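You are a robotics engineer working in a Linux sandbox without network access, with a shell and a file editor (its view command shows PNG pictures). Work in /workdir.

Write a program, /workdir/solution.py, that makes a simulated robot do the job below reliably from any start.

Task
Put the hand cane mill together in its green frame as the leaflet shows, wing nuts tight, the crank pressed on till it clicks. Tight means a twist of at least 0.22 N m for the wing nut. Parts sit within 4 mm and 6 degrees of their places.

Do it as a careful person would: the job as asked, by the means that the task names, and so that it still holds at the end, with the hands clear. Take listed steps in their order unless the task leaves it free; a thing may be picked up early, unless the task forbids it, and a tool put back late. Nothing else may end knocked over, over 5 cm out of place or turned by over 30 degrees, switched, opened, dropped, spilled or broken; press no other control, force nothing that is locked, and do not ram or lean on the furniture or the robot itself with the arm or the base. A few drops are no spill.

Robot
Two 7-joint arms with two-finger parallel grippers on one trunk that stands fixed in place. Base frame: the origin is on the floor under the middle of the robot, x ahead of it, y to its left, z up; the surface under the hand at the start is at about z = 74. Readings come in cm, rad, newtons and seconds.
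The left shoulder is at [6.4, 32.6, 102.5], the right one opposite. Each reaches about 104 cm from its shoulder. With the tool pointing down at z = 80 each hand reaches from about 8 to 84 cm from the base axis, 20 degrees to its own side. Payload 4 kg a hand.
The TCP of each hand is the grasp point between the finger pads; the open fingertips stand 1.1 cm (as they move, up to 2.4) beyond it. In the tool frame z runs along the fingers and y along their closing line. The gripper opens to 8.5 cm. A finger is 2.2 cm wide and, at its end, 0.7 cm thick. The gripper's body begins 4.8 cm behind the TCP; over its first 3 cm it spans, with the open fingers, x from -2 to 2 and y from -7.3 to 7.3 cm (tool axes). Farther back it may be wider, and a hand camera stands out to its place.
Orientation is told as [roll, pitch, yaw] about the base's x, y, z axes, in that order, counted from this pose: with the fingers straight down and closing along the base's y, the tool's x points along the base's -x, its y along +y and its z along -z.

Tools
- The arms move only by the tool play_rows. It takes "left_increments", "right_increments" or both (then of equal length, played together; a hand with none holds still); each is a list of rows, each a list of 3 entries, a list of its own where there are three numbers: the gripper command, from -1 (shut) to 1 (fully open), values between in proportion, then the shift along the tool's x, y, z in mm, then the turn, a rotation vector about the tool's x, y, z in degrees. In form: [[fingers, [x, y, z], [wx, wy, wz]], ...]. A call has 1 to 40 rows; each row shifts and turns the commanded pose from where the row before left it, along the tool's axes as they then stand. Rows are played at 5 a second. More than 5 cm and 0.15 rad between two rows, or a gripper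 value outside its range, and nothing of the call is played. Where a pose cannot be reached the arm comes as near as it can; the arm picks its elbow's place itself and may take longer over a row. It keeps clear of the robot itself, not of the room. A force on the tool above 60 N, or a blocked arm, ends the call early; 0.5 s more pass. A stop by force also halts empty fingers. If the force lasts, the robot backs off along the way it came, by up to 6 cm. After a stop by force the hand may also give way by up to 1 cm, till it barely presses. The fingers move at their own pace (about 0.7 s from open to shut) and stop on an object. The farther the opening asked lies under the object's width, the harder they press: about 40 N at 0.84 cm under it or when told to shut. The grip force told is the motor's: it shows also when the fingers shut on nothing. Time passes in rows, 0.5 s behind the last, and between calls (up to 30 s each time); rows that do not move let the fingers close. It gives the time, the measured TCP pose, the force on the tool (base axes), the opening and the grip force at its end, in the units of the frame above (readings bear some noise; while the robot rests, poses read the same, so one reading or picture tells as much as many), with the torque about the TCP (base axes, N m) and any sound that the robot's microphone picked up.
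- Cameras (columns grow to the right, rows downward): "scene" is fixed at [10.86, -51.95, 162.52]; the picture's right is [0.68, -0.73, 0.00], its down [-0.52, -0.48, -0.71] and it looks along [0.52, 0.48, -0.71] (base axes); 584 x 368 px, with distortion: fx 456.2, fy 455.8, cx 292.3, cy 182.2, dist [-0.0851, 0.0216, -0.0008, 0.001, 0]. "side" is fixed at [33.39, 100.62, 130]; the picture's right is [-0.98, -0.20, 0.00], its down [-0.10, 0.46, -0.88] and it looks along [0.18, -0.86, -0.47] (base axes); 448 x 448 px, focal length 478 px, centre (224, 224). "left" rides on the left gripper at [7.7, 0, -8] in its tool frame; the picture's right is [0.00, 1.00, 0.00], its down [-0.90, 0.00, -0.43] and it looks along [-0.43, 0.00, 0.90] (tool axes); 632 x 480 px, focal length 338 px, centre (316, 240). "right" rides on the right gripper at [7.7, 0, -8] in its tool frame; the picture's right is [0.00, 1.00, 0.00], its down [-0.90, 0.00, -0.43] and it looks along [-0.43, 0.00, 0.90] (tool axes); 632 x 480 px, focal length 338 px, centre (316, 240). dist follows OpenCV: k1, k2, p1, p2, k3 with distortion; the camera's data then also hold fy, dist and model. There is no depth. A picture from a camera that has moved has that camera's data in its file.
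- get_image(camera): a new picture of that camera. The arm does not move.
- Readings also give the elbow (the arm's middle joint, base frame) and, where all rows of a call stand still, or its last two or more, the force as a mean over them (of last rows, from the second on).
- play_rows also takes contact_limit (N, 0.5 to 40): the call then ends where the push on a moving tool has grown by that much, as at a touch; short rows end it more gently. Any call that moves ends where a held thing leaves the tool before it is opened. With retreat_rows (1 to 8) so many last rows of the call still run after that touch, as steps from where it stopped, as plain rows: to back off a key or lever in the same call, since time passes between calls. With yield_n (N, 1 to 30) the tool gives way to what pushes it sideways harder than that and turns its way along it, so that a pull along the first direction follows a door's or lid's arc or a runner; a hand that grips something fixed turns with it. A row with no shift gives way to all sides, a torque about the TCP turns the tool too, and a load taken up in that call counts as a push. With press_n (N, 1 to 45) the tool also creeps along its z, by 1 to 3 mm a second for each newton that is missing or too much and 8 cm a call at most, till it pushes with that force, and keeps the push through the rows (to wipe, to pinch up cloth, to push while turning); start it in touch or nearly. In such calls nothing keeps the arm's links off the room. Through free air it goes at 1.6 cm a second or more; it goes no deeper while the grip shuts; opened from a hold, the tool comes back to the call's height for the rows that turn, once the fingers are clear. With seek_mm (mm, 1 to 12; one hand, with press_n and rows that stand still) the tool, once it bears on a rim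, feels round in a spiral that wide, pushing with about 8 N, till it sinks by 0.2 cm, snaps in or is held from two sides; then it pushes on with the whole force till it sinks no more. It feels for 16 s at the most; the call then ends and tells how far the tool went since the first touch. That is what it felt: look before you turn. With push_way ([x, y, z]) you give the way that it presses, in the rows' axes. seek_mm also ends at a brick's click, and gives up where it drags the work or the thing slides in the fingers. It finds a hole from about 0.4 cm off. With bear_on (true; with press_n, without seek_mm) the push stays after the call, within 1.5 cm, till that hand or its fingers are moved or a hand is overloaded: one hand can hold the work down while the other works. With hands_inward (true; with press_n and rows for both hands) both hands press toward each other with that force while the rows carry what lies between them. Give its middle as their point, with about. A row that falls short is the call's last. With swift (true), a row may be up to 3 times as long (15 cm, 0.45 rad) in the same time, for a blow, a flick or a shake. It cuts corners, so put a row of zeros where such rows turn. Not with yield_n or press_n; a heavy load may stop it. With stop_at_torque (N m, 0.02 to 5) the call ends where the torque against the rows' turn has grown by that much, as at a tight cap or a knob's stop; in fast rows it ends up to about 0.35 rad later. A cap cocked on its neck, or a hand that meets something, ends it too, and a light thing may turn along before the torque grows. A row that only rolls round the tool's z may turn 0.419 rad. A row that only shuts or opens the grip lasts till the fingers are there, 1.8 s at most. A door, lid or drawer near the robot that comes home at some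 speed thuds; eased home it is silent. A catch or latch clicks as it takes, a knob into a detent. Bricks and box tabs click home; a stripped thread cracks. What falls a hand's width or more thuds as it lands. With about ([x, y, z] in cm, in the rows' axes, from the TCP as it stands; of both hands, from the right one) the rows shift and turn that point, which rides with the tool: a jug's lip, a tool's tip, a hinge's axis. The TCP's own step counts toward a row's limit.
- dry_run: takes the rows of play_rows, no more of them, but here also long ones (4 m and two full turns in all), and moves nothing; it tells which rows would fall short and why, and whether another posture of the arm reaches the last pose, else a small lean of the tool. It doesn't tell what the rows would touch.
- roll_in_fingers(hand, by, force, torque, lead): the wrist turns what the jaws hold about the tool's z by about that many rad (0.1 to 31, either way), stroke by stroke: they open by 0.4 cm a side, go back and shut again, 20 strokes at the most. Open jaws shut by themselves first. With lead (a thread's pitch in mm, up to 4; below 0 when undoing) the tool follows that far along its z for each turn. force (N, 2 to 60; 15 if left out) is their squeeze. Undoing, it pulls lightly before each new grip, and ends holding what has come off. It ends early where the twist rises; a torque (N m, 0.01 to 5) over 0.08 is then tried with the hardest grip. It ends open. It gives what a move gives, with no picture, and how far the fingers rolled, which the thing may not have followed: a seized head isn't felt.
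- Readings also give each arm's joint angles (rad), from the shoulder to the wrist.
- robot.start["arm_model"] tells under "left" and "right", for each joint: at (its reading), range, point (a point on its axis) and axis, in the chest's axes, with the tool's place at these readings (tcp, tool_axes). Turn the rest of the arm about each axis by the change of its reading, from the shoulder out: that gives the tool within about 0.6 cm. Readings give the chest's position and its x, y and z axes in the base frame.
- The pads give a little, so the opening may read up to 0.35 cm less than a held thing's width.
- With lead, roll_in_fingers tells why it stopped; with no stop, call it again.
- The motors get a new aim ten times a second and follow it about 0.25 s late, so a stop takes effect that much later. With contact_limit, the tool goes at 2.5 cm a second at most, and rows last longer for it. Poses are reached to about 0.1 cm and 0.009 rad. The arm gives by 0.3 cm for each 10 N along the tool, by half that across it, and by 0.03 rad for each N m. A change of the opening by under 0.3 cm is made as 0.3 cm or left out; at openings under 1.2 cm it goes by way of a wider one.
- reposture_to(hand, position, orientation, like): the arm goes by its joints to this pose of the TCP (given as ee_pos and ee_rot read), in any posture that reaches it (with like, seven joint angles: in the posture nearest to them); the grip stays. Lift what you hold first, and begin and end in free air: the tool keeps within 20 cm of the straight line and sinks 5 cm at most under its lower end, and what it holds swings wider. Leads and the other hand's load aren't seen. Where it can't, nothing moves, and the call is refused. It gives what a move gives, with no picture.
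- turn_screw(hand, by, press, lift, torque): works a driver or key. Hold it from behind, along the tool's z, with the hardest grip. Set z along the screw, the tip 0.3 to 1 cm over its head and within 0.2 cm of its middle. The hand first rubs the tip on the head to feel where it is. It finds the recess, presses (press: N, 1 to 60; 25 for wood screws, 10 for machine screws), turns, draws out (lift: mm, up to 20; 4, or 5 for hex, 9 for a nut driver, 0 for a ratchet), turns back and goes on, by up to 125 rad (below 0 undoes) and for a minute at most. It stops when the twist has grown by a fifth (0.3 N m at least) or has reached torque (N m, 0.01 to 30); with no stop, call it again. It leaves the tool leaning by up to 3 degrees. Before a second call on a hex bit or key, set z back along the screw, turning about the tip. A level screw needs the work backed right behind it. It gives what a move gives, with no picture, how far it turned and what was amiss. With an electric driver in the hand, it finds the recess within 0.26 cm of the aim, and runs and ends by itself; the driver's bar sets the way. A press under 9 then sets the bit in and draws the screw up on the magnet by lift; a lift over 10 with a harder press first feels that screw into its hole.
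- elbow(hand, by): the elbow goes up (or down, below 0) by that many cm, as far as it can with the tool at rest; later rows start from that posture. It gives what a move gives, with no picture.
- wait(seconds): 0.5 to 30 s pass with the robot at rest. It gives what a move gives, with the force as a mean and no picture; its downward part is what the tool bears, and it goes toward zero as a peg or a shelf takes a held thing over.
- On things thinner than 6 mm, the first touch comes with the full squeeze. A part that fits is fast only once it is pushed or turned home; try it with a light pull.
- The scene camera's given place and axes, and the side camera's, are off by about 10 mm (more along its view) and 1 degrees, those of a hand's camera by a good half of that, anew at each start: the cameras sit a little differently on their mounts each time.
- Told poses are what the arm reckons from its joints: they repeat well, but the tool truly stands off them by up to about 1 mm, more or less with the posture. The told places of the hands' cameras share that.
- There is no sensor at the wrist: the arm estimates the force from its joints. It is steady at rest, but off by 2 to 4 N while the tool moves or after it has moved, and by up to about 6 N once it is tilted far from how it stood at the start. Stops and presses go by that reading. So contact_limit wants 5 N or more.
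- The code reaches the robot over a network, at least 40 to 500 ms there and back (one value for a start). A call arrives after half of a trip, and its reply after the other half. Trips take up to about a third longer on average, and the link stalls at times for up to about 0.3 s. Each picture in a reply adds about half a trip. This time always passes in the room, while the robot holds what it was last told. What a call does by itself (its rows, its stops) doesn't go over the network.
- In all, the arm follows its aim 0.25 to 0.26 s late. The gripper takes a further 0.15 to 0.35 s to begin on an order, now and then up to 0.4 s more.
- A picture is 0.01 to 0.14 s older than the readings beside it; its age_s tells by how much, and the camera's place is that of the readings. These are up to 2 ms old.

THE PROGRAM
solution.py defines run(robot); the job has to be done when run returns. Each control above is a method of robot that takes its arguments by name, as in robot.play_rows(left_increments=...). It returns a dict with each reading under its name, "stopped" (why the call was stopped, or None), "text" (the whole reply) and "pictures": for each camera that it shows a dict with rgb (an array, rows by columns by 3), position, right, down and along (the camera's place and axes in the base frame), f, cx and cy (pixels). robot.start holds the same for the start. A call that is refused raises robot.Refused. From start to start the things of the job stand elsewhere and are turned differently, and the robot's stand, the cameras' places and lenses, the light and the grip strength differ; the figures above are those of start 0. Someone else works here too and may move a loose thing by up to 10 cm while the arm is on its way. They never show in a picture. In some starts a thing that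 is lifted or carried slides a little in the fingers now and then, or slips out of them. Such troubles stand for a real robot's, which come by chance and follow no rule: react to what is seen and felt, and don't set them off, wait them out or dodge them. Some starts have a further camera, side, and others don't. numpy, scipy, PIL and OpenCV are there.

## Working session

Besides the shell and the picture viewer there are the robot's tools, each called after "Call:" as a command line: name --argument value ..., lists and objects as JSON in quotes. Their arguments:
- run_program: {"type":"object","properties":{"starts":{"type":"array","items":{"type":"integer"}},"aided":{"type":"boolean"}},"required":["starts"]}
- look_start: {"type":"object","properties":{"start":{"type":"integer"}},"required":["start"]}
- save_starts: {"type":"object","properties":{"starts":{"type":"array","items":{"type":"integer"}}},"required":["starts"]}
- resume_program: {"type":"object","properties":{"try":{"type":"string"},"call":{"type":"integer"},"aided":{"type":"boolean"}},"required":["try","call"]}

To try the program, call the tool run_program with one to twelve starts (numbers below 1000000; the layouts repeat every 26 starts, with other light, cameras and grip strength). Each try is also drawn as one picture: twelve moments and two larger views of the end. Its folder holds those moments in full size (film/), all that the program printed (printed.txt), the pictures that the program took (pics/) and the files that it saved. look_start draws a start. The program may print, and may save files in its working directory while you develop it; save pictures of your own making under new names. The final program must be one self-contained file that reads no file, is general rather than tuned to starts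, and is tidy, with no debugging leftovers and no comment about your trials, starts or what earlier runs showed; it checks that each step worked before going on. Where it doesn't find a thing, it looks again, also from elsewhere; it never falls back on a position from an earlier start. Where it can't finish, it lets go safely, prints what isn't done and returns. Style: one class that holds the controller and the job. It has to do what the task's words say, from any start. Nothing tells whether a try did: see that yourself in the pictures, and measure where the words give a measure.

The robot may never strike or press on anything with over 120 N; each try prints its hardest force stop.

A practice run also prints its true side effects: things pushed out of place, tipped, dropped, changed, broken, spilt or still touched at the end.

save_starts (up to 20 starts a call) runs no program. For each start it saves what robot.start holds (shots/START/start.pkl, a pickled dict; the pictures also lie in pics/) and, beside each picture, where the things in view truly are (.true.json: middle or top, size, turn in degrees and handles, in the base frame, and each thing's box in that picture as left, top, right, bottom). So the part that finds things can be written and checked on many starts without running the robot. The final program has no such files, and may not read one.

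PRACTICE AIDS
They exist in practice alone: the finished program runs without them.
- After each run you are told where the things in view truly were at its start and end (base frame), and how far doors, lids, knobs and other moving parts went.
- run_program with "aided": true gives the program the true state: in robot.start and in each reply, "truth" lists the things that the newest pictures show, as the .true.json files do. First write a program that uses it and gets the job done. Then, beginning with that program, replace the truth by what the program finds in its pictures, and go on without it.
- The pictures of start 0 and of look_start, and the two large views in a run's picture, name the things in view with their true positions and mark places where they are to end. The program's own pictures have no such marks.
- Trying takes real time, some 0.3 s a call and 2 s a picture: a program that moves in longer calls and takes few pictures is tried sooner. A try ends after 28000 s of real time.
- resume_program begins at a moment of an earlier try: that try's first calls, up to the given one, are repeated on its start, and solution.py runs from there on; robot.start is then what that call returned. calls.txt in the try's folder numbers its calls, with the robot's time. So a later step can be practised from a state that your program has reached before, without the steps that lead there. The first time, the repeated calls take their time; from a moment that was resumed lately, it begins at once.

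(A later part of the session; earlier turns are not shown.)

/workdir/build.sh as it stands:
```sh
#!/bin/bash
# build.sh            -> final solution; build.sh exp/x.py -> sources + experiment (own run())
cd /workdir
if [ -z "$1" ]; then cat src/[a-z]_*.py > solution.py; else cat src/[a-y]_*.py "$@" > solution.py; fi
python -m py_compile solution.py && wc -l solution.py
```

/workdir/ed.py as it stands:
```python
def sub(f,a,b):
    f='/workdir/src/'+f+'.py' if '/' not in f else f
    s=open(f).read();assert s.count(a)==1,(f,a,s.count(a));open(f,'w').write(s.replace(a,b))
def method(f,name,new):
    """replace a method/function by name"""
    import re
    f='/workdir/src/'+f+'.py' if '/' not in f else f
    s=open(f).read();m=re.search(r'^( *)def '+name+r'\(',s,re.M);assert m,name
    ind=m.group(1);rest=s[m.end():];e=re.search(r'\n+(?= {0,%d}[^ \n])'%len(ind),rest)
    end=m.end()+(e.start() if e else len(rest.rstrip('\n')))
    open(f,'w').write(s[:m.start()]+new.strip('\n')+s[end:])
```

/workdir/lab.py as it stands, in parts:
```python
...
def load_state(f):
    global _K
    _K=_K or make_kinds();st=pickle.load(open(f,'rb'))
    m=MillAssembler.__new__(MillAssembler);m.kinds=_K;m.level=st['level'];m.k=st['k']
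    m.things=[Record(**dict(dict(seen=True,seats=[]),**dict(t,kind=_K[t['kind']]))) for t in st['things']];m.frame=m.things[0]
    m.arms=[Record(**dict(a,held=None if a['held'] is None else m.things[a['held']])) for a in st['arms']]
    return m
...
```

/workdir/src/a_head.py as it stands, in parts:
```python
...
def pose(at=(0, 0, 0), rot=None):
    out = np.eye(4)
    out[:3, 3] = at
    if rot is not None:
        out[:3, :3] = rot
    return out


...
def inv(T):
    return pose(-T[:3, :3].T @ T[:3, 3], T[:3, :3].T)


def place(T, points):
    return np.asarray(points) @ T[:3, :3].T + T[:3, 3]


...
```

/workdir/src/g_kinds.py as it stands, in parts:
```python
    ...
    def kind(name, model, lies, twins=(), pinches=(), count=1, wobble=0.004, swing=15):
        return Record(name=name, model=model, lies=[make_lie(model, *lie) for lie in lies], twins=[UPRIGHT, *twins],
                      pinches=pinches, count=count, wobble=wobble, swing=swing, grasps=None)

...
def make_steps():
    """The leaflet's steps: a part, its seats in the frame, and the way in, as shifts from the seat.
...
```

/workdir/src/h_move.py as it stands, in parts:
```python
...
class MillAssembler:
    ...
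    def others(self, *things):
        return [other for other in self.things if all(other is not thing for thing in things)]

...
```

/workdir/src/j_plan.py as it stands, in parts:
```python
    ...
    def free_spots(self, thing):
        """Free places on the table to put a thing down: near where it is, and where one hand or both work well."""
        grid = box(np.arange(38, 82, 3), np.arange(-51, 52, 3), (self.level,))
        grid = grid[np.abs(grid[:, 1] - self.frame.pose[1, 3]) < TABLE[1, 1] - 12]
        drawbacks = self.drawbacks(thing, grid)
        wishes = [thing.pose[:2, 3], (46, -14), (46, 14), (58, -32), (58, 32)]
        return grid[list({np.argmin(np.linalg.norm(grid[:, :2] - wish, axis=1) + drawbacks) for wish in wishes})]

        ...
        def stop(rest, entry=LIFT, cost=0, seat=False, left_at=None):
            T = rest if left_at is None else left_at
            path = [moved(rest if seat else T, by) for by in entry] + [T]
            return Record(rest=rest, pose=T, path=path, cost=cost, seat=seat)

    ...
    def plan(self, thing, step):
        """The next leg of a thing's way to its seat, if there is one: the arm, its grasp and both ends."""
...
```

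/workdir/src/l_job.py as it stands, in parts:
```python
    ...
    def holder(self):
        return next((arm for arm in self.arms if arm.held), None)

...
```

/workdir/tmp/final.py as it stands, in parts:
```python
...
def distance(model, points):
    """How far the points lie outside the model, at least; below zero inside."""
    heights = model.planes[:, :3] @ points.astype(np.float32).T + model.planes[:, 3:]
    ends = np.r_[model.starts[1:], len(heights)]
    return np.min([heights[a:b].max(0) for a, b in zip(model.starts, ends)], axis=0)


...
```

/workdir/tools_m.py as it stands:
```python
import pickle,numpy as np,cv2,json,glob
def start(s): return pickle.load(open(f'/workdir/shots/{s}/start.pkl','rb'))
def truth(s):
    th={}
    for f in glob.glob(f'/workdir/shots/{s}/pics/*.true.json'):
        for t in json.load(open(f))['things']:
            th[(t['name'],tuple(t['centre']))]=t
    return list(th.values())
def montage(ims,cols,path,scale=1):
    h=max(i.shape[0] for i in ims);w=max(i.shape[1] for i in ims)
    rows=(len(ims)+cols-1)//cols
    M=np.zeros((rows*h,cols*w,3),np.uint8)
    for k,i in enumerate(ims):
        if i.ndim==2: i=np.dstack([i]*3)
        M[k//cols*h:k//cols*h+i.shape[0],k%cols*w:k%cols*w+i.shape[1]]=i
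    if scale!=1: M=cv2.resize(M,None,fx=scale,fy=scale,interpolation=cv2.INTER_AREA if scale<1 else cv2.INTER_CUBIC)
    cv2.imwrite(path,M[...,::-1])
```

```bash
cd /workdir; echo ==107; awk '$1>=110 && $1<=150' runs/041_start107/log.txt | grep -v -E "drift|STATE|wait|route" | cut -c1-175; echo ==114; awk '$1>=144 && $1<=166' runs/041_start114/log.txt | grep -v -E "drift|STATE|wait|route" | cut -c1-175; echo ==121; awk '$1>=48 && $1<=116' runs/041_start121/log.txt | grep -v -E "drift|STATE|wait|route|off seat" | cut -c1-175; ls runs/041_start114/film
```

```text
==107
110 t232   extra {'heard': 'thud'}
114 t240   rows 10 {'contact_limit': 20} [52.74, 16.95, 101.66] F [0.6, -1.4, -2.0] T -0.1 w 0.0 
114 t240 FIND short roller
124 t256  find short roller 3 q0.59 [59.09 14.93 76.34] [0.   0.03 1.  ] []
124 t256  tumbled q0.57 [59.02 14.96 76.51] [0.03 0.   1.  ] cpu23
124 t256 PLAN short roller left  w4.4 lean2@61 cam62 -> lean15@-0 cam90 [63.99  0.05 82.48] cpu1.0
127 t284  place short roller True q0.63 L1029 [59.09 14.92 76.34] d [-0.   -0.01  0.01] [-0.27 -0.01 -0.31]
128 t288   rows 11 {'contact_limit': 7} [59.64, 15.85, 81.52] F [0.2, -1.6, -0.8] T 0.17 w 5.53 
129 t288  place short roller True q0.62 L1344 [59.08 14.9  76.35] d [ 0.   -0.03  0.01] [-0.19 -0.   -0.08]
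130 t291   rows 7 {'contact_limit': 7} [59.61, 15.91, 78.19] F [1.0, -1.4, -0.1] T 0.16 w 5.53 
131 t292   rows 3 {'contact_limit': 7} [59.65, 16.01, 77.61] F [0.6, -0.1, -2.0] T 0.1 w 5.53 
134 t298   rows 5 {'contact_limit': 25} [60.15, 15.73, 80.83] F [-1.3, -2.1, 6.1] T 0.02 w 0.0 stopped in row 5 (left hand): the held thing left the tool; the commanded pose i
136 t301 TROUBLE the part doesn't come up ['File "solution.py", line 1749, in fit', 'ile "solution.py", line 1885, in advance', 'ile "solution.py", line 1698, in advance', 'Fi
137 t302 PLAN short roller left  w4.4 lean1@21 cam62 -> lean15@-0 cam90 [63.99  0.05 82.48] cpu1.7
140 t306  place short roller True q0.57 L897 [59.78 14.68 76.41] d [ 0.11 -0.01 -3.18] [0.86 0.98 0.24]
140 t306 PLAN short roller left  w4.4 lean15@-21 cam62 -> lean15@-0 cam90 [63.99  0.05 82.48] cpu1.1
143 t309  place short roller True q0.58 L1037 [59.72 14.71 76.41] d [-0.06  0.   -0.  ] [-0.25  0.01  0.42]
144 t313   rows 11 {'contact_limit': 7} [58.97, 16.3, 81.34] F [-0.9, 0.9, -1.4] T 0.12 w 5.55 
145 t313  place short roller True q0.56 L1362 [59.75 14.76 76.4 ] d [ 0.01  0.05 -0.01] [-0.15  0.    0.  ]
146 t316   rows 7 {'contact_limit': 7} [59.89, 16.04, 78.25] F [-0.6, -0.8, -0.6] T 0.28 w 5.55 
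147 t317   rows 4 {'contact_limit': 7} [59.95, 15.86, 77.54] F [-0.7, -0.4, -1.1] T 0.04 w 5.55 
150 t322   rows 7 {'contact_limit': 25} [60.06, 17.41, 79.66] F [-1.2, 0.9, -6.9] T -0.2 w 4.33 
==114
144 t276   rows 10 {'contact_limit': 7} [74.71, -13.42, 84.04] F [-0.8, 0.6, 0.0] T 0.07 w 3.36 
145 t276  place tall block True q0.78 L661 [ 76.2  -13.95  76.36] d [0.01 0.   0.08] [ 0.17 -0.07  0.17]
146 t278   rows 7 {'contact_limit': 7} [75.48, -13.74, 80.84] F [-2.1, -2.0, 2.2] T 0.19 w 3.36 
147 t280   rows 4 {'contact_limit': 7} [75.73, -13.74, 80.2] F [-2.0, -2.4, 1.0] T 0.35 w 3.36 
150 t284   rows 5 {'contact_limit': 25} [75.67, -13.75, 82.19] F [-2.1, -1.0, -2.4] T 0.04 w 1.0 stopped in row 5 (right hand): the held thing left the tool; the commanded pos
152 t286 TROUBLE the part doesn't come up ['File "solution.py", line 1749, in fit', 'ile "solution.py", line 1885, in advance', 'ile "solution.py", line 1698, in advance', 'Fi
153 t288 PLAN tall block right  w2.1 lean15@-21 cam-20 -> lean15@-1 cam0 [64.08  4.38 82.45] cpu1.4
156 t291  place tall block True q0.73 L444 [ 76.3  -14.08  76.36] d [-0.18  0.1  -1.98] [-0.01  0.27 -3.57]
156 t291 PLAN tall block left  w2.1 lean30@-24 cam-24 -> lean30@-0 cam0 [64.08  4.38 82.45] cpu1.4
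161 t302  place tall block True q0.75 L462 [ 76.38 -13.88  76.36] d [ 0.01 -0.21 -0.  ] [ 0.02  0.04 -0.09]
162 t305   rows 11 {'contact_limit': 7} [73.68, -12.75, 82.99] F [-0.4, 1.5, -0.9] T 0.11 w 3.29 
163 t305  place tall block True q0.81 L508 [ 76.36 -13.92  76.35] d [-0.    0.04 -0.  ] [-0.01  0.01  0.06]
164 t308   rows 7 {'contact_limit': 7} [75.32, -13.47, 80.26] F [1.1, 0.8, -2.3] T 0.35 w 3.29 
165 t309   rows 4 {'contact_limit': 7} [75.43, -13.53, 79.72] F [0.3, 0.6, -1.8] T 0.15 w 3.29 
==121
49 t120  place juice pan True q0.82 L1853 [73.81 15.17 75.49] d [ 0.03 -0.06  0.1 ] [-0.55  0.21  0.06]
50 t123   rows 10 {'contact_limit': 7} [70.57, 17.65, 81.41] F [0.7, 1.6, 0.3] T 0.07 w 1.33 
51 t123  place juice pan True q0.75 L2135 [73.72 15.25 75.53] d [0.02 0.12 0.04] [ 0.14 -0.11 -0.6 ]
52 t125   rows 7 {'contact_limit': 7} [70.52, 17.81, 78.17] F [0.2, -1.2, 3.0] T 0.12 w 1.33 
53 t126   rows 4 {'contact_limit': 7} [70.52, 17.76, 77.57] F [1.5, 0.6, 1.5] T 0.03 w 1.33 
55 t130   rows 7 {'contact_limit': 25} [72.06, 17.76, 79.5] F [1.1, 0.2, 0.5] T 0.12 w 0.28 
56 t130  grip juice pan q0.75 L2312 d [0.05 0.01 0.05] [-0.71  0.03 -0.05] w 0.28
56 t130 PLAN juice pan left held w0.1 lean1@148 cam-129 -> lean0@0 cam-30 [62.   51.   73.95] cpu0.7
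56 t130 DROPS {4}
59 t136  grip juice pan q0.80 L2311 d [-0. -0.  0.] [-0.04 -0.    0.  ] w 0.28
60 t138   rows 3 {'contact_limit': 7} [59.88, 47.41, 78.38] F [1.6, 0.1, 1.5] T 0.01 w 0.28 stopped in row 3 (left hand): the force on the tool changed by as much as was asked
61 t138 TROUBLE something lies under the juice pan ['File "solution.py", line 1749, in fit', 'ile "solution.py", line 1885, in advance', 'ile "solution.py", line 1704, in adva
63 t140  grip juice pan q0.83 L2180 d [-0.17  0.    0.72] [-1.05 -0.17  0.1 ] w 0.28
63 t140 PLAN juice pan left held w0.1 lean0@-53 cam-30 -> lean1@28 cam-60 [62.   51.   73.95] cpu0.4
66 t143  grip juice pan q0.78 L2205 d [ 0.   -0.01  0.  ] [ 0.02  0.   -0.02] w 0.28
67 t144   rows 4 {'contact_limit': 7} [58.4, 48.92, 78.7] F [0.7, 0.6, 0.2] T 0.07 w 0.28 
68 t146   rows 4 {'contact_limit': 5} [58.52, 48.8, 78.38] F [-0.1, 1.1, 2.9] T 0.03 w 0.28 
70 t148 PLAN juice pan left  w0.1 lean0@0 cam30 -> lean0@124 cam-90 [62.77 -0.   74.85] cpu0.3
73 t152  place juice pan True q0.75 L1993 [62.06 50.9  75.47] d [-0.12 -0.02 -0.04] [-0.42  0.33  0.07]
74 t155   rows 10 {'contact_limit': 7} [65.34, 45.34, 81.44] F [1.0, 0.2, 2.1] T 0.01 w 1.29 
75 t155  place juice pan True q0.78 L2265 [62.03 50.9  75.48] d [0.01 0.03 0.01] [ 0.16 -0.01 -0.17]
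76 t158   rows 8 {'contact_limit': 7} [65.16, 45.36, 78.02] F [0.7, 0.5, 0.5] T 0.01 w 1.29 
77 t159   rows 3 {'contact_limit': 7} [65.17, 45.31, 77.46] F [0.3, 0.4, 1.3] T 0.07 w 1.29 
79 t161   rows 4 {'contact_limit': 25} [65.22, 45.39, 79.54] F [1.0, -0.2, -0.6] T -0.15 w 0.28 
80 t161  grip juice pan q0.76 L1917 d [ 0.03 -0.03  0.03] [0.18 0.11 0.05] w 0.28
80 t161 PLAN juice pan left held w0.1 lean0@2 cam30 -> lean0@124 cam-90 [62.77 -0.   74.85] cpu0.1
83 t169  grip juice pan q0.71 L1911 d [-0.02  0.   -0.01] [ 0.07 -0.05 -0.11] w 0.28
84 t176   rows 32 {'contact_limit': 8} [56.27, 0.0, 79.29] F [1.1, -0.1, 0.7] T 0.0 w 0.28 
85 t176  grip juice pan q0.68 L1018 d [-0.01  0.   -0.  ] [ 0.02 -0.02 -0.03] w 0.28
87 t177  grip juice pan q0.67 L1035 d [-0.01  0.   -0.  ] [ 0.01 -0.01 -0.02] w 0.28
88 t179   rows 5 {'contact_limit': 8} [56.34, -0.05, 78.55] F [1.8, -1.2, 2.7] T 0.18 w 0.28 
89 t179  grip juice pan q0.64 L900 d [0. 0. 0.] [-0.02  0.01  0.01] w 0.28
92 t181 SITS juice pan True q0.75 L1218 [-0.04  0.   -0.02] [0.04 0.31 0.05]
92 t181 PLAN pulp strainer left  w0.1 lean0@101 cam-129 -> lean0@124 cam-90 [62.77 -0.01 77.02] cpu0.8
95 t188  place pulp strainer True q0.85 L1926 [73.25 35.34 75.3 ] d [-0.02  0.02  0.03] [ 0.24  0.26 -0.05]
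96 t191   rows 10 {'contact_limit': 7} [68.58, 39.03, 81.86] F [1.7, -0.8, 2.5] T 0.14 w 1.29 
97 t191  place pulp strainer True q0.81 L2230 [73.31 35.38 75.3 ] d [-0.02 -0.06 -0.  ] [ 0.08 -0.03  0.11]
98 t193   rows 8 {'contact_limit': 7} [68.57, 39.09, 78.42] F [1.2, 0.3, 1.0] T 0.21 w 1.29 
99 t194   rows 3 {'contact_limit': 7} [68.69, 39.02, 77.81] F [1.3, 0.3, 1.5] T 0.11 w 1.29 
101 t198   rows 5 {'contact_limit': 25} [68.74, 39.04, 79.9] F [1.1, 1.1, 0.6] T -0.06 w 0.0 stopped in row 5 (left hand): the held thing left the tool; the commanded pose is 
103 t200 TROUBLE the part doesn't come up ['File "solution.py", line 1749, in fit', 'ile "solution.py", line 1885, in advance', 'ile "solution.py", line 1698, in advance', 'Fi
104 t202 PLAN pulp strainer left  w0.1 lean0@-106 cam-129 -> lean0@124 cam-90 [62.77 -0.01 77.02] cpu0.3
107 t203  place pulp strainer True q0.83 L1752 [73.19 35.42 75.27] d [ 0.22  0.05 -2.09] [ 0.01 -0.08  0.11]
107 t203 PLAN pulp strainer left  w0.1 lean0@-134 cam52 -> lean0@124 cam90 [62.77 -0.01 77.02] cpu0.4
110 t211  place pulp strainer True q0.89 L1938 [73.15 35.34 75.28] d [-0.01  0.08  0.01] [-0.24 -0.04  0.06]
111 t214   rows 10 {'contact_limit': 7} [68.55, 39.05, 81.84] F [0.7, 0.4, 2.3] T 0.1 w 1.29 
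112 t214  place pulp strainer True q0.84 L2252 [73.16 35.3  75.3 ] d [-0.04  0.03  0.02] [ 0.16  0.05 -0.09]
113 t217   rows 8 {'contact_limit': 7} [68.54, 38.99, 78.38] F [0.5, 0.0, 1.5] T 0.08 w 1.29 
114 t218   rows 3 {'contact_limit': 7} [68.51, 39.0, 77.84] F [1.5, 0.5, 1.2] T 0.14 w 1.29 
116 t221   rows 4 {'contact_limit': 25} [68.49, 39.0, 79.87] F [0.2, 1.1, -1.1] T -0.09 w 0.21 
00_0s.png
01_43s.png
02_74s.png
03_149s.png
04_222s.png
05_312s.png
06_390s.png
07_544s.png
08_751s.png
09_977s.png
10_1087s.png
11_1246s.png
```

```bash
cd /workdir; python -c "
import cv2,numpy as np
ims=[cv2.resize(cv2.imread('runs/041_start106/o%04d.jpg'%n),(632,480)) for n in (202,211,253,262)]
cv2.imwrite('tmp/m.png',np.vstack([np.hstack(ims[:2]),np.hstack(ims[2:])]))"; awk '$1>=275 && $1<=312' runs/041_start106/log.txt | grep -v -E "drift|STATE|wait|route" | cut -c1-185 | head -30
```

```text
275 t554  place tall block True q0.50 L583 [ 46.89 -35.94  75.06] d [-0.07 -0.   -0.09] [0.02 3.44 0.09]
276 t557   rows 10 {'contact_limit': 7} [47.18, -40.62, 80.69] F [-0.3, 1.9, 1.2] T -0.14 w 4.19 
277 t557  place tall block True q0.48 L633 [ 46.92 -35.71  75.06] d [ 0.06 -0.   -0.23] [ 0.01 -0.48  0.04]
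278 t561   rows 8 {'contact_limit': 7} [47.17, -38.73, 77.74] F [-1.3, 2.4, 4.7] T -0.31 w 4.19 
279 t562   rows 4 {'contact_limit': 7} [47.21, -38.68, 77.73] F [-0.5, 1.0, 3.4] T -0.29 w 4.19 stopped in row 4 (right hand): the force on the tool changed by as much as was asked; the
280 t563 TROUBLE the fingers struck the tall block ['File "solution.py", line 1749, in fit', 'ile "solution.py", line 1885, in advance', 'ile "solution.py", line 1695, in advance', 'Fil
281 t565 PLAN tall block right  w3.0 lean30@93 cam94 -> lean60@-90 cam90 [ 47.   -36.    73.97] cpu2.4
284 t576  place tall block True q0.57 L496 [ 46.81 -35.97  75.03] d [-0.02 -0.03  0.25] [ 0.06 -2.62 -0.38]
285 t579   rows 10 {'contact_limit': 7} [46.93, -40.67, 80.55] F [1.1, 0.6, 1.1] T 0.04 w 4.19 
286 t579  place tall block True q0.77 L434 [ 46.83 -36.02  75.04] d [0.03 0.02 0.05] [ 0.01 -0.31  0.  ]
287 t582   rows 7 {'contact_limit': 7} [46.89, -39.04, 77.63] F [0.0, 1.6, 0.9] T -0.1 w 4.19 
288 t583   rows 4 {'contact_limit': 7} [46.82, -38.77, 77.18] F [-0.3, -1.0, 2.7] T 0.0 w 4.16 
291 t588   rows 5 {'contact_limit': 25} [46.8, -38.76, 79.11] F [-0.4, 1.5, -1.1] T -0.3 w 3.04 
292 t588  grip tall block q0.84 L473 d [ 0.18 -0.02 -0.04] [-0.59  0.08  0.71] w 3.04
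292 t588 PLAN tall block right held w3.0 lean30@89 cam90 -> lean60@-90 cam90 [ 47.   -36.    73.97] cpu1.4
295 t595  grip tall block q0.74 L473 d [-0.  0. -0.] [-0.   -0.    0.01] w 3.04
296 t597   rows 3 {'contact_limit': 7} [47.03, -34.16, 79.7] F [-0.7, 0.1, -1.7] T 0.22 w 3.04 
297 t598   rows 5 {'contact_limit': 5} [47.06, -34.15, 79.17] F [-0.6, 0.6, -0.9] T 0.19 w 3.04 
299 t601 PLAN tall block right  w2.1 lean0@0 cam0 -> lean0@178 cam180 [ 63.95 -10.61  82.38] cpu1.8
302 t608  place tall block True q0.77 L540 [ 47.12 -36.05  76.31] d [ 0.12 -0.05 -0.  ] [-0.   -0.01  4.94]
303 t612   rows 11 {'contact_limit': 7} [47.26, -36.1, 83.9] F [-1.8, -1.0, 0.4] T -0.01 w 3.33 
304 t612  place tall block True q0.81 L736 [ 47.12 -36.06  76.31] d [ 0.   -0.01 -0.  ] [-0.02 -0.    0.15]
305 t615   rows 7 {'contact_limit': 7} [47.14, -36.12, 80.5] F [-1.3, -0.6, 0.5] T -0.04 w 3.33 
306 t617   rows 4 {'contact_limit': 7} [47.2, -36.11, 79.88] F [0.0, -0.1, 1.5] T -0.05 w 3.33 
309 t621   rows 5 {'contact_limit': 25} [47.15, -36.06, 81.89] F [0.0, -0.8, -0.9] T -0.14 w 2.08 
310 t621  grip tall block q0.83 L853 d [-0.04 -0.01 -0.02] [ 0.   -0.11  0.03] w 2.08
310 t621 PLAN tall block right held w2.1 lean0@-151 cam5 -> lean0@178 cam180 [ 63.95 -10.61  82.38] cpu0.4
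```

View /workdir/tmp/m.png

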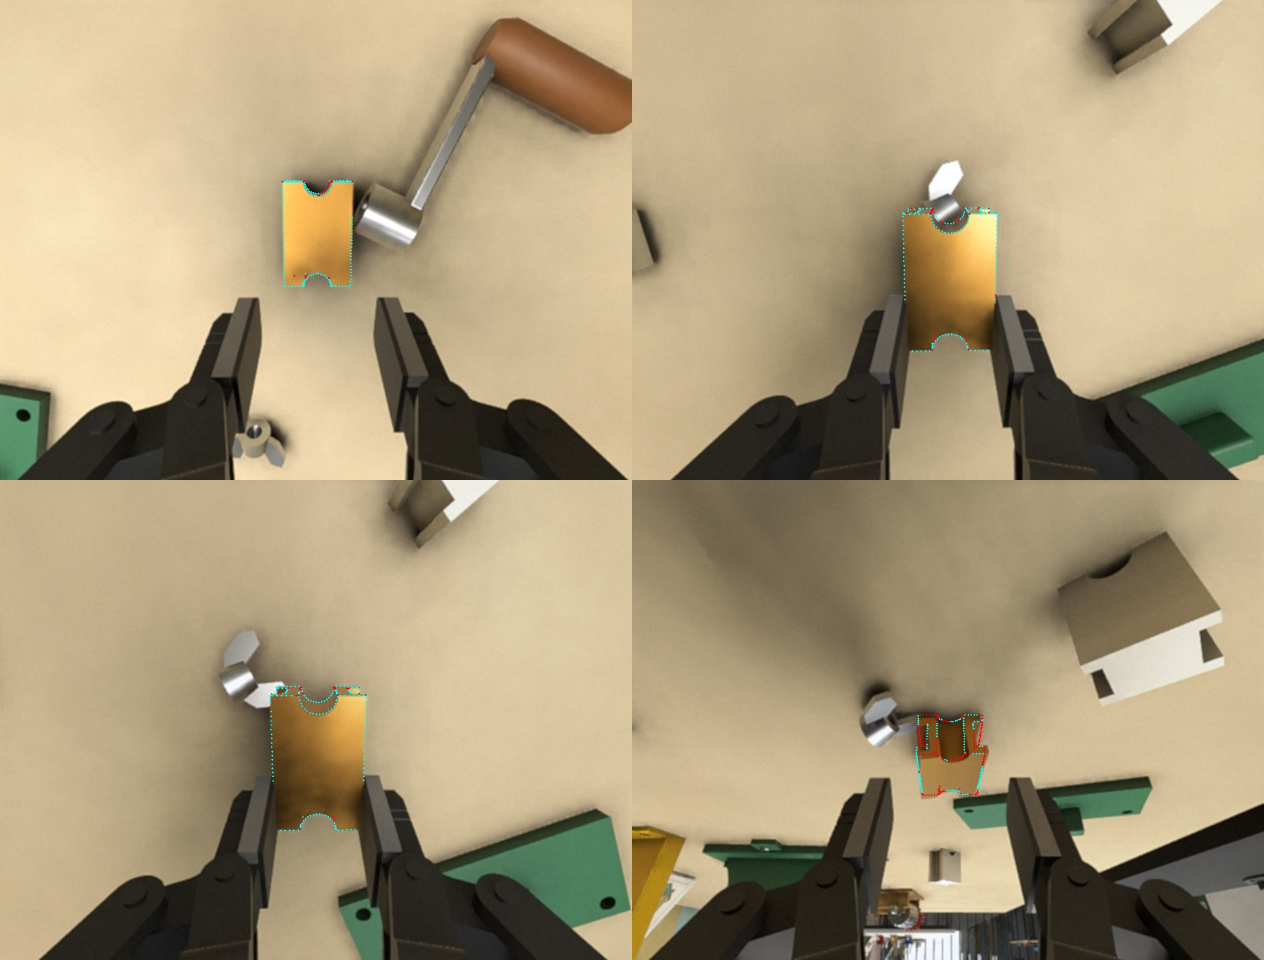

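```bash
cd /workdir; export OMP_NUM_THREADS=1; python - <<'E'
from ed import *
method('j_plan','drawbacks','''
    def drawbacks(self, thing, spots):
        """How much the things round each spot of the table, and mishaps there, would hinder a hand that takes a thing."""
        columns = (spots[:, None] + np.outer((0.3, 3, 6), Z)).reshape(-1, 3)
        gaps = [distance(other.kind.model, place(inv(other.pose), columns)).reshape(-1, 3).min(1)
                for other in self.others(thing)]
        gaps += [np.linalg.norm(spots[:, :2] - failed[:2, 3], axis=1) for _, failed in self.setbacks]
        free = np.min(gaps, axis=0) - thing.kind.model.radius
        return 4 * (7 - free).clip(0) + 40 * (1.5 - free).clip(0, 1)
''')
E
cat > tmp/w4.py <<'E'
from lab import *
m=load_state('runs/041_start106/s0215.pkl');arm=m.holder();th=arm.held
m.setbacks=[(arm,pose((50,-33.86,77.3),arm.at[:3,:3]))]
leg=m.plan(th,make_steps()[m.k]);print(leg.stop.pose[:3,3],m.free_spots(th))
E
python -c "exec(open('tmp/w4.py').read())"; python -c "
import cv2,numpy as np
ims=[cv2.resize(cv2.imread('runs/041_start114/'+n),(632,480)) for n in ('o0653.jpg','film/11_1246s.png')]
cv2.imwrite('tmp/m.png',np.hstack(ims))"
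```

```text
[ 51.83  -44.026  75.021] [[ 38.     -3.     73.971]
 [ 53.    -42.     73.971]
 [ 59.     45.     73.971]
 [ 59.    -48.     73.971]
 [ 41.      9.     73.971]]
```

View /workdir/tmp/m.png

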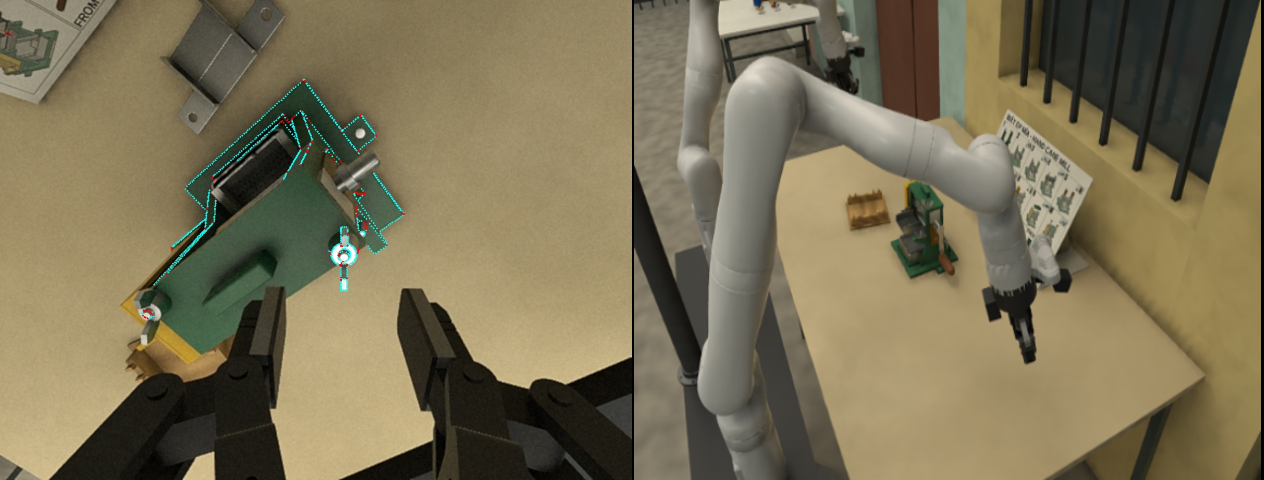

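```bash
cd /workdir; cat runs/038_*/log.txt runs/041_*/log.txt | grep " tighten " | awk '{print $4, $5-$6}' | sort -k2 -n | awk '{a[NR]=$0} END{print NR, a[1], "|", a[2], "|", a[int(NR/2)], "|", a[NR-1], "|", a[NR]}'; cat runs/038_*/log.txt runs/041_*/log.txt | grep -o "'heard': '[^']*'" | sort | uniq -c; for d in runs/041_*; do echo -n "$(grep -c -E "snap|click" $d/log.txt) "; done; echo; ./build.sh; awk 'length>125{print FILENAME": "FNR}' solution.py; grep -n "#" solution.py | grep -v "# -----" | cut -c1-170; grep -n -E "open\(|pickle|truth|print\(|^class |^import|^from" solution.py | cut -c1-140; python -m pyflakes solution.py 2>&1 | head
```

```text
57 False -0.25 | False -0.17 | True 0.560833 | True 0.729231 | True 0.845385
     23 'heard': 'snap'
     16 'heard': 'thud'
      2 'heard': 'thud, thud'
1 1 1 1 1 1 1 1 1 1 1 1 
1792 solution.py
321:MODEL_ERROR, EDGE_RUN = 0.03, 2.5   # how far a model's edge may be off, and how much of it counts as one measurement
437:TABLE = np.array([(-40.5, -68.5), (43.5, 68.5)])   # two of its corners, from the frame; a wall stands behind it
834:PERCHES = (0, 1.2, 3.2, 17.2)   # heights of the table, the base plate, the strainer and the bridge
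1362:        if step.name == "crank":    # the wrist bears a sideways push best when the hand points a little forward
1438:        if self.room(arm.at, narrow) < min(0.5, self.room(arm.at, arm.opening)):    # the fingers lengthen as they shut
1570:        if name == "crank":     # the wrist bears its push best with the elbow high
7:import contextlib
8:import functools
9:import itertools
10:from types import SimpleNamespace as Record
12:import cv2
13:import numpy as np
14:from scipy.spatial import ConvexHull
15:from scipy.spatial.transform import Rotation
841:class MillAssembler:
1764:        print(f"trouble: {trouble}")
1785:            print("the mill is put together")
1787:            print(f"{trouble}; not fitted: {', '.join(step.name for step in steps)}")
python3.13: No module named pyflakes
```

```bash
cd /workdir; grep " tighten " runs/038_*/log.txt runs/041_*/log.txt | sed 's/runs\///;s/\/log.txt:/ /' | awk '{printf "%s %s %s %.2f w%s\n",$1,$2,$5,$6-$7,$8}' | awk '$3=="False" || $4<0.5 || $4>0.7' ; f=$(grep -l "tighten False" runs/041_*/log.txt | head -1); n=$(grep "tighten False" $f | head -1 | cut -d' ' -f1); echo $f $n; awk -v n=$n '$1>=n-18 && $1<=n+22' $f | grep -v -E "drift" | cut -c1-190
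```

```text
038_start53 406 False -0.01 w0.32
038_start64 489 False 0.07 w0.32
038_start64 545 False 0.01 w0.32
038_start70 357 False 0.07 w0.33
038_start76 391 False -0.03 w0.32
041_start104 552 False 0.50 w0.45
041_start106 645 False -0.17 w0.33
041_start106 720 True 0.42 w0.36
041_start109 438 False -0.11 w0.31
041_start109 489 True 0.73 w0.44
041_start111 571 True 0.71 w0.43
041_start115 420 True 0.85 w0.36
041_start120 722 True 0.49 w0.39
041_start121 738 False -0.25 w0.32
041_start121 812 False 0.15 w0.32
041_start123 416 False -0.09 w0.32
runs/041_start104/log.txt 552
534 t1100  nut q0.62 L399 [ 0.02 -0.    0.14] vs hand [ 0.05 -0.05 -0.  ]
537 t1110   rows 15 {'stop_at_torque': 0.35} [65.85, 15.56, 94.95] F [0.1, 1.0, -2.5] T -0.08 w 0.32 
540 t1116  nut q0.57 L299 [ 0.02 -0.    0.11] vs hand [ 0.03 -0.    0.07]
543 t1124   rows 15 {'stop_at_torque': 0.35} [65.78, 15.55, 95.01] F [-1.0, 3.2, -1.7] T 0.02 w 0.32 stopped in row 8 (left hand): the torque grew by the amount asked; the commanded pose is 
544 t1125   rows 1 {} [65.78, 15.55, 95.01] F [-0.6, 3.4, -0.2] T 0.19 w 0.32 
545 t1126   rows 1 {} [65.79, 15.56, 95.0] F [0.0, 3.4, -2.0] T 0.14 w 0.32 
546 t1128   rows 1 {} [65.79, 15.56, 95.0] F [-0.6, 3.0, -0.9] T 0.3 w 0.32 
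547 t1129   rows 1 {} [65.79, 15.56, 95.0] F [2.1, 1.3, -1.9] T 0.13 w 0.35 
548 t1130   rows 1 {} [65.79, 15.57, 95.0] F [1.0, 2.2, -3.6] T 0.17 w 0.35 
549 t1131   rows 1 {} [65.8, 15.57, 95.0] F [-1.2, 2.2, -0.4] T 0.3 w 0.35 
550 t1132   rows 1 {} [65.8, 15.58, 95.0] F [-2.4, 2.3, 0.3] T 0.43 w 0.35 
551 t1133   rows 1 {} [65.8, 15.58, 95.0] F [-0.6, 1.7, -0.1] T 0.49 w 0.4 
552 t1134   rows 1 {} [65.8, 15.58, 95.0] F [-0.1, 2.2, -1.3] T 0.5 w 0.45 
552 t1134  tighten False 0.5 0.0007692307692307688 0.45
554 t1136  nut q0.65 L340 [-0.   -0.01  0.01] vs hand [ 0.01 -0.03 -0.02]
557 t1141   rows 7 {'stop_at_torque': 0.35} [65.79, 15.61, 95.0] F [-1.8, 2.4, -0.2] T 0.46 w 0.4 stopped in row 3 (left hand): the torque grew by the amount asked; the commanded pose is now
558 t1142   rows 1 {} [65.78, 15.61, 95.0] F [-3.0, 2.9, 0.1] T 0.54 w 0.51 
559 t1143   rows 1 {} [65.78, 15.62, 94.99] F [-0.2, 2.6, -1.0] T 0.63 w 0.64 
559 t1143  tighten True 0.63 0.0007692307692307688 0.64
561 t1145  nut q0.59 L332 [-0.    0.   -0.03] vs hand [ 0.04 -0.05 -0.03]
563 t1147 SITS wing nut True q0.58 L257 [-0.01 -0.    0.  ] [0.01 0.01 0.04]
563 t1147 STATE step 11
563 t1147 PLAN wing nut right  w3.4 lean1@6 cam-163 -> lean66@-72 cam-56 [ 55.84 -32.72  74.47] cpu0.8
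565 t1153  route left True [ 56.    52.   101.99] err [0.21 0.33] cpu0.0 6s [-0.09  0.39  0.41  1.51 -0.21  1.02  0.19]
567 t1160  route right True [ 68.26 -37.1   85.59] err [0.09 0.26] cpu0.0 7s [-0.17  0.91 -0.22  1.07  0.18  1.17 -2.88]
568 t1160  place wing nut True q0.68 L277 [ 68.84 -36.91  74.63] d [-0.04 -0.02 -0.03] [ 0.35 -0.06 -0.15]
569 t1164   rows 10 {'contact_limit': 7} [68.21, -36.99, 80.85] F [-1.5, -0.3, -0.1] T -0.1 w 4.61 
570 t1164  place wing nut True q0.66 L351 [ 68.84 -36.92  74.62] d [-0.01 -0.   -0.  ] [ 0.14  0.8  -0.13]
571 t1167   rows 7 {'contact_limit': 7} [68.22, -36.93, 77.44] F [-2.9, -0.9, 1.1] T -0.05 w 4.61 
572 t1169   rows 5 {'contact_limit': 7} [68.42, -37.04, 76.56] F [-0.5, -1.8, -1.5] T -0.01 w 4.61 
573 t1171   rows 11 {'contact_limit': 5} [68.41, -37.04, 76.17] F [-0.6, -1.7, 0.5] T -0.09 w 4.61 stopped in row 7 (right hand): the force on the tool changed by as much as was asked; the c
```

```bash
cd /workdir; cp -r src old/src_042; cp solution.py old/final_042.py; tail -4 solution.py; pgrep -fa "tmp/"
```

```text
def run(robot):
    MillAssembler(robot).work()
```

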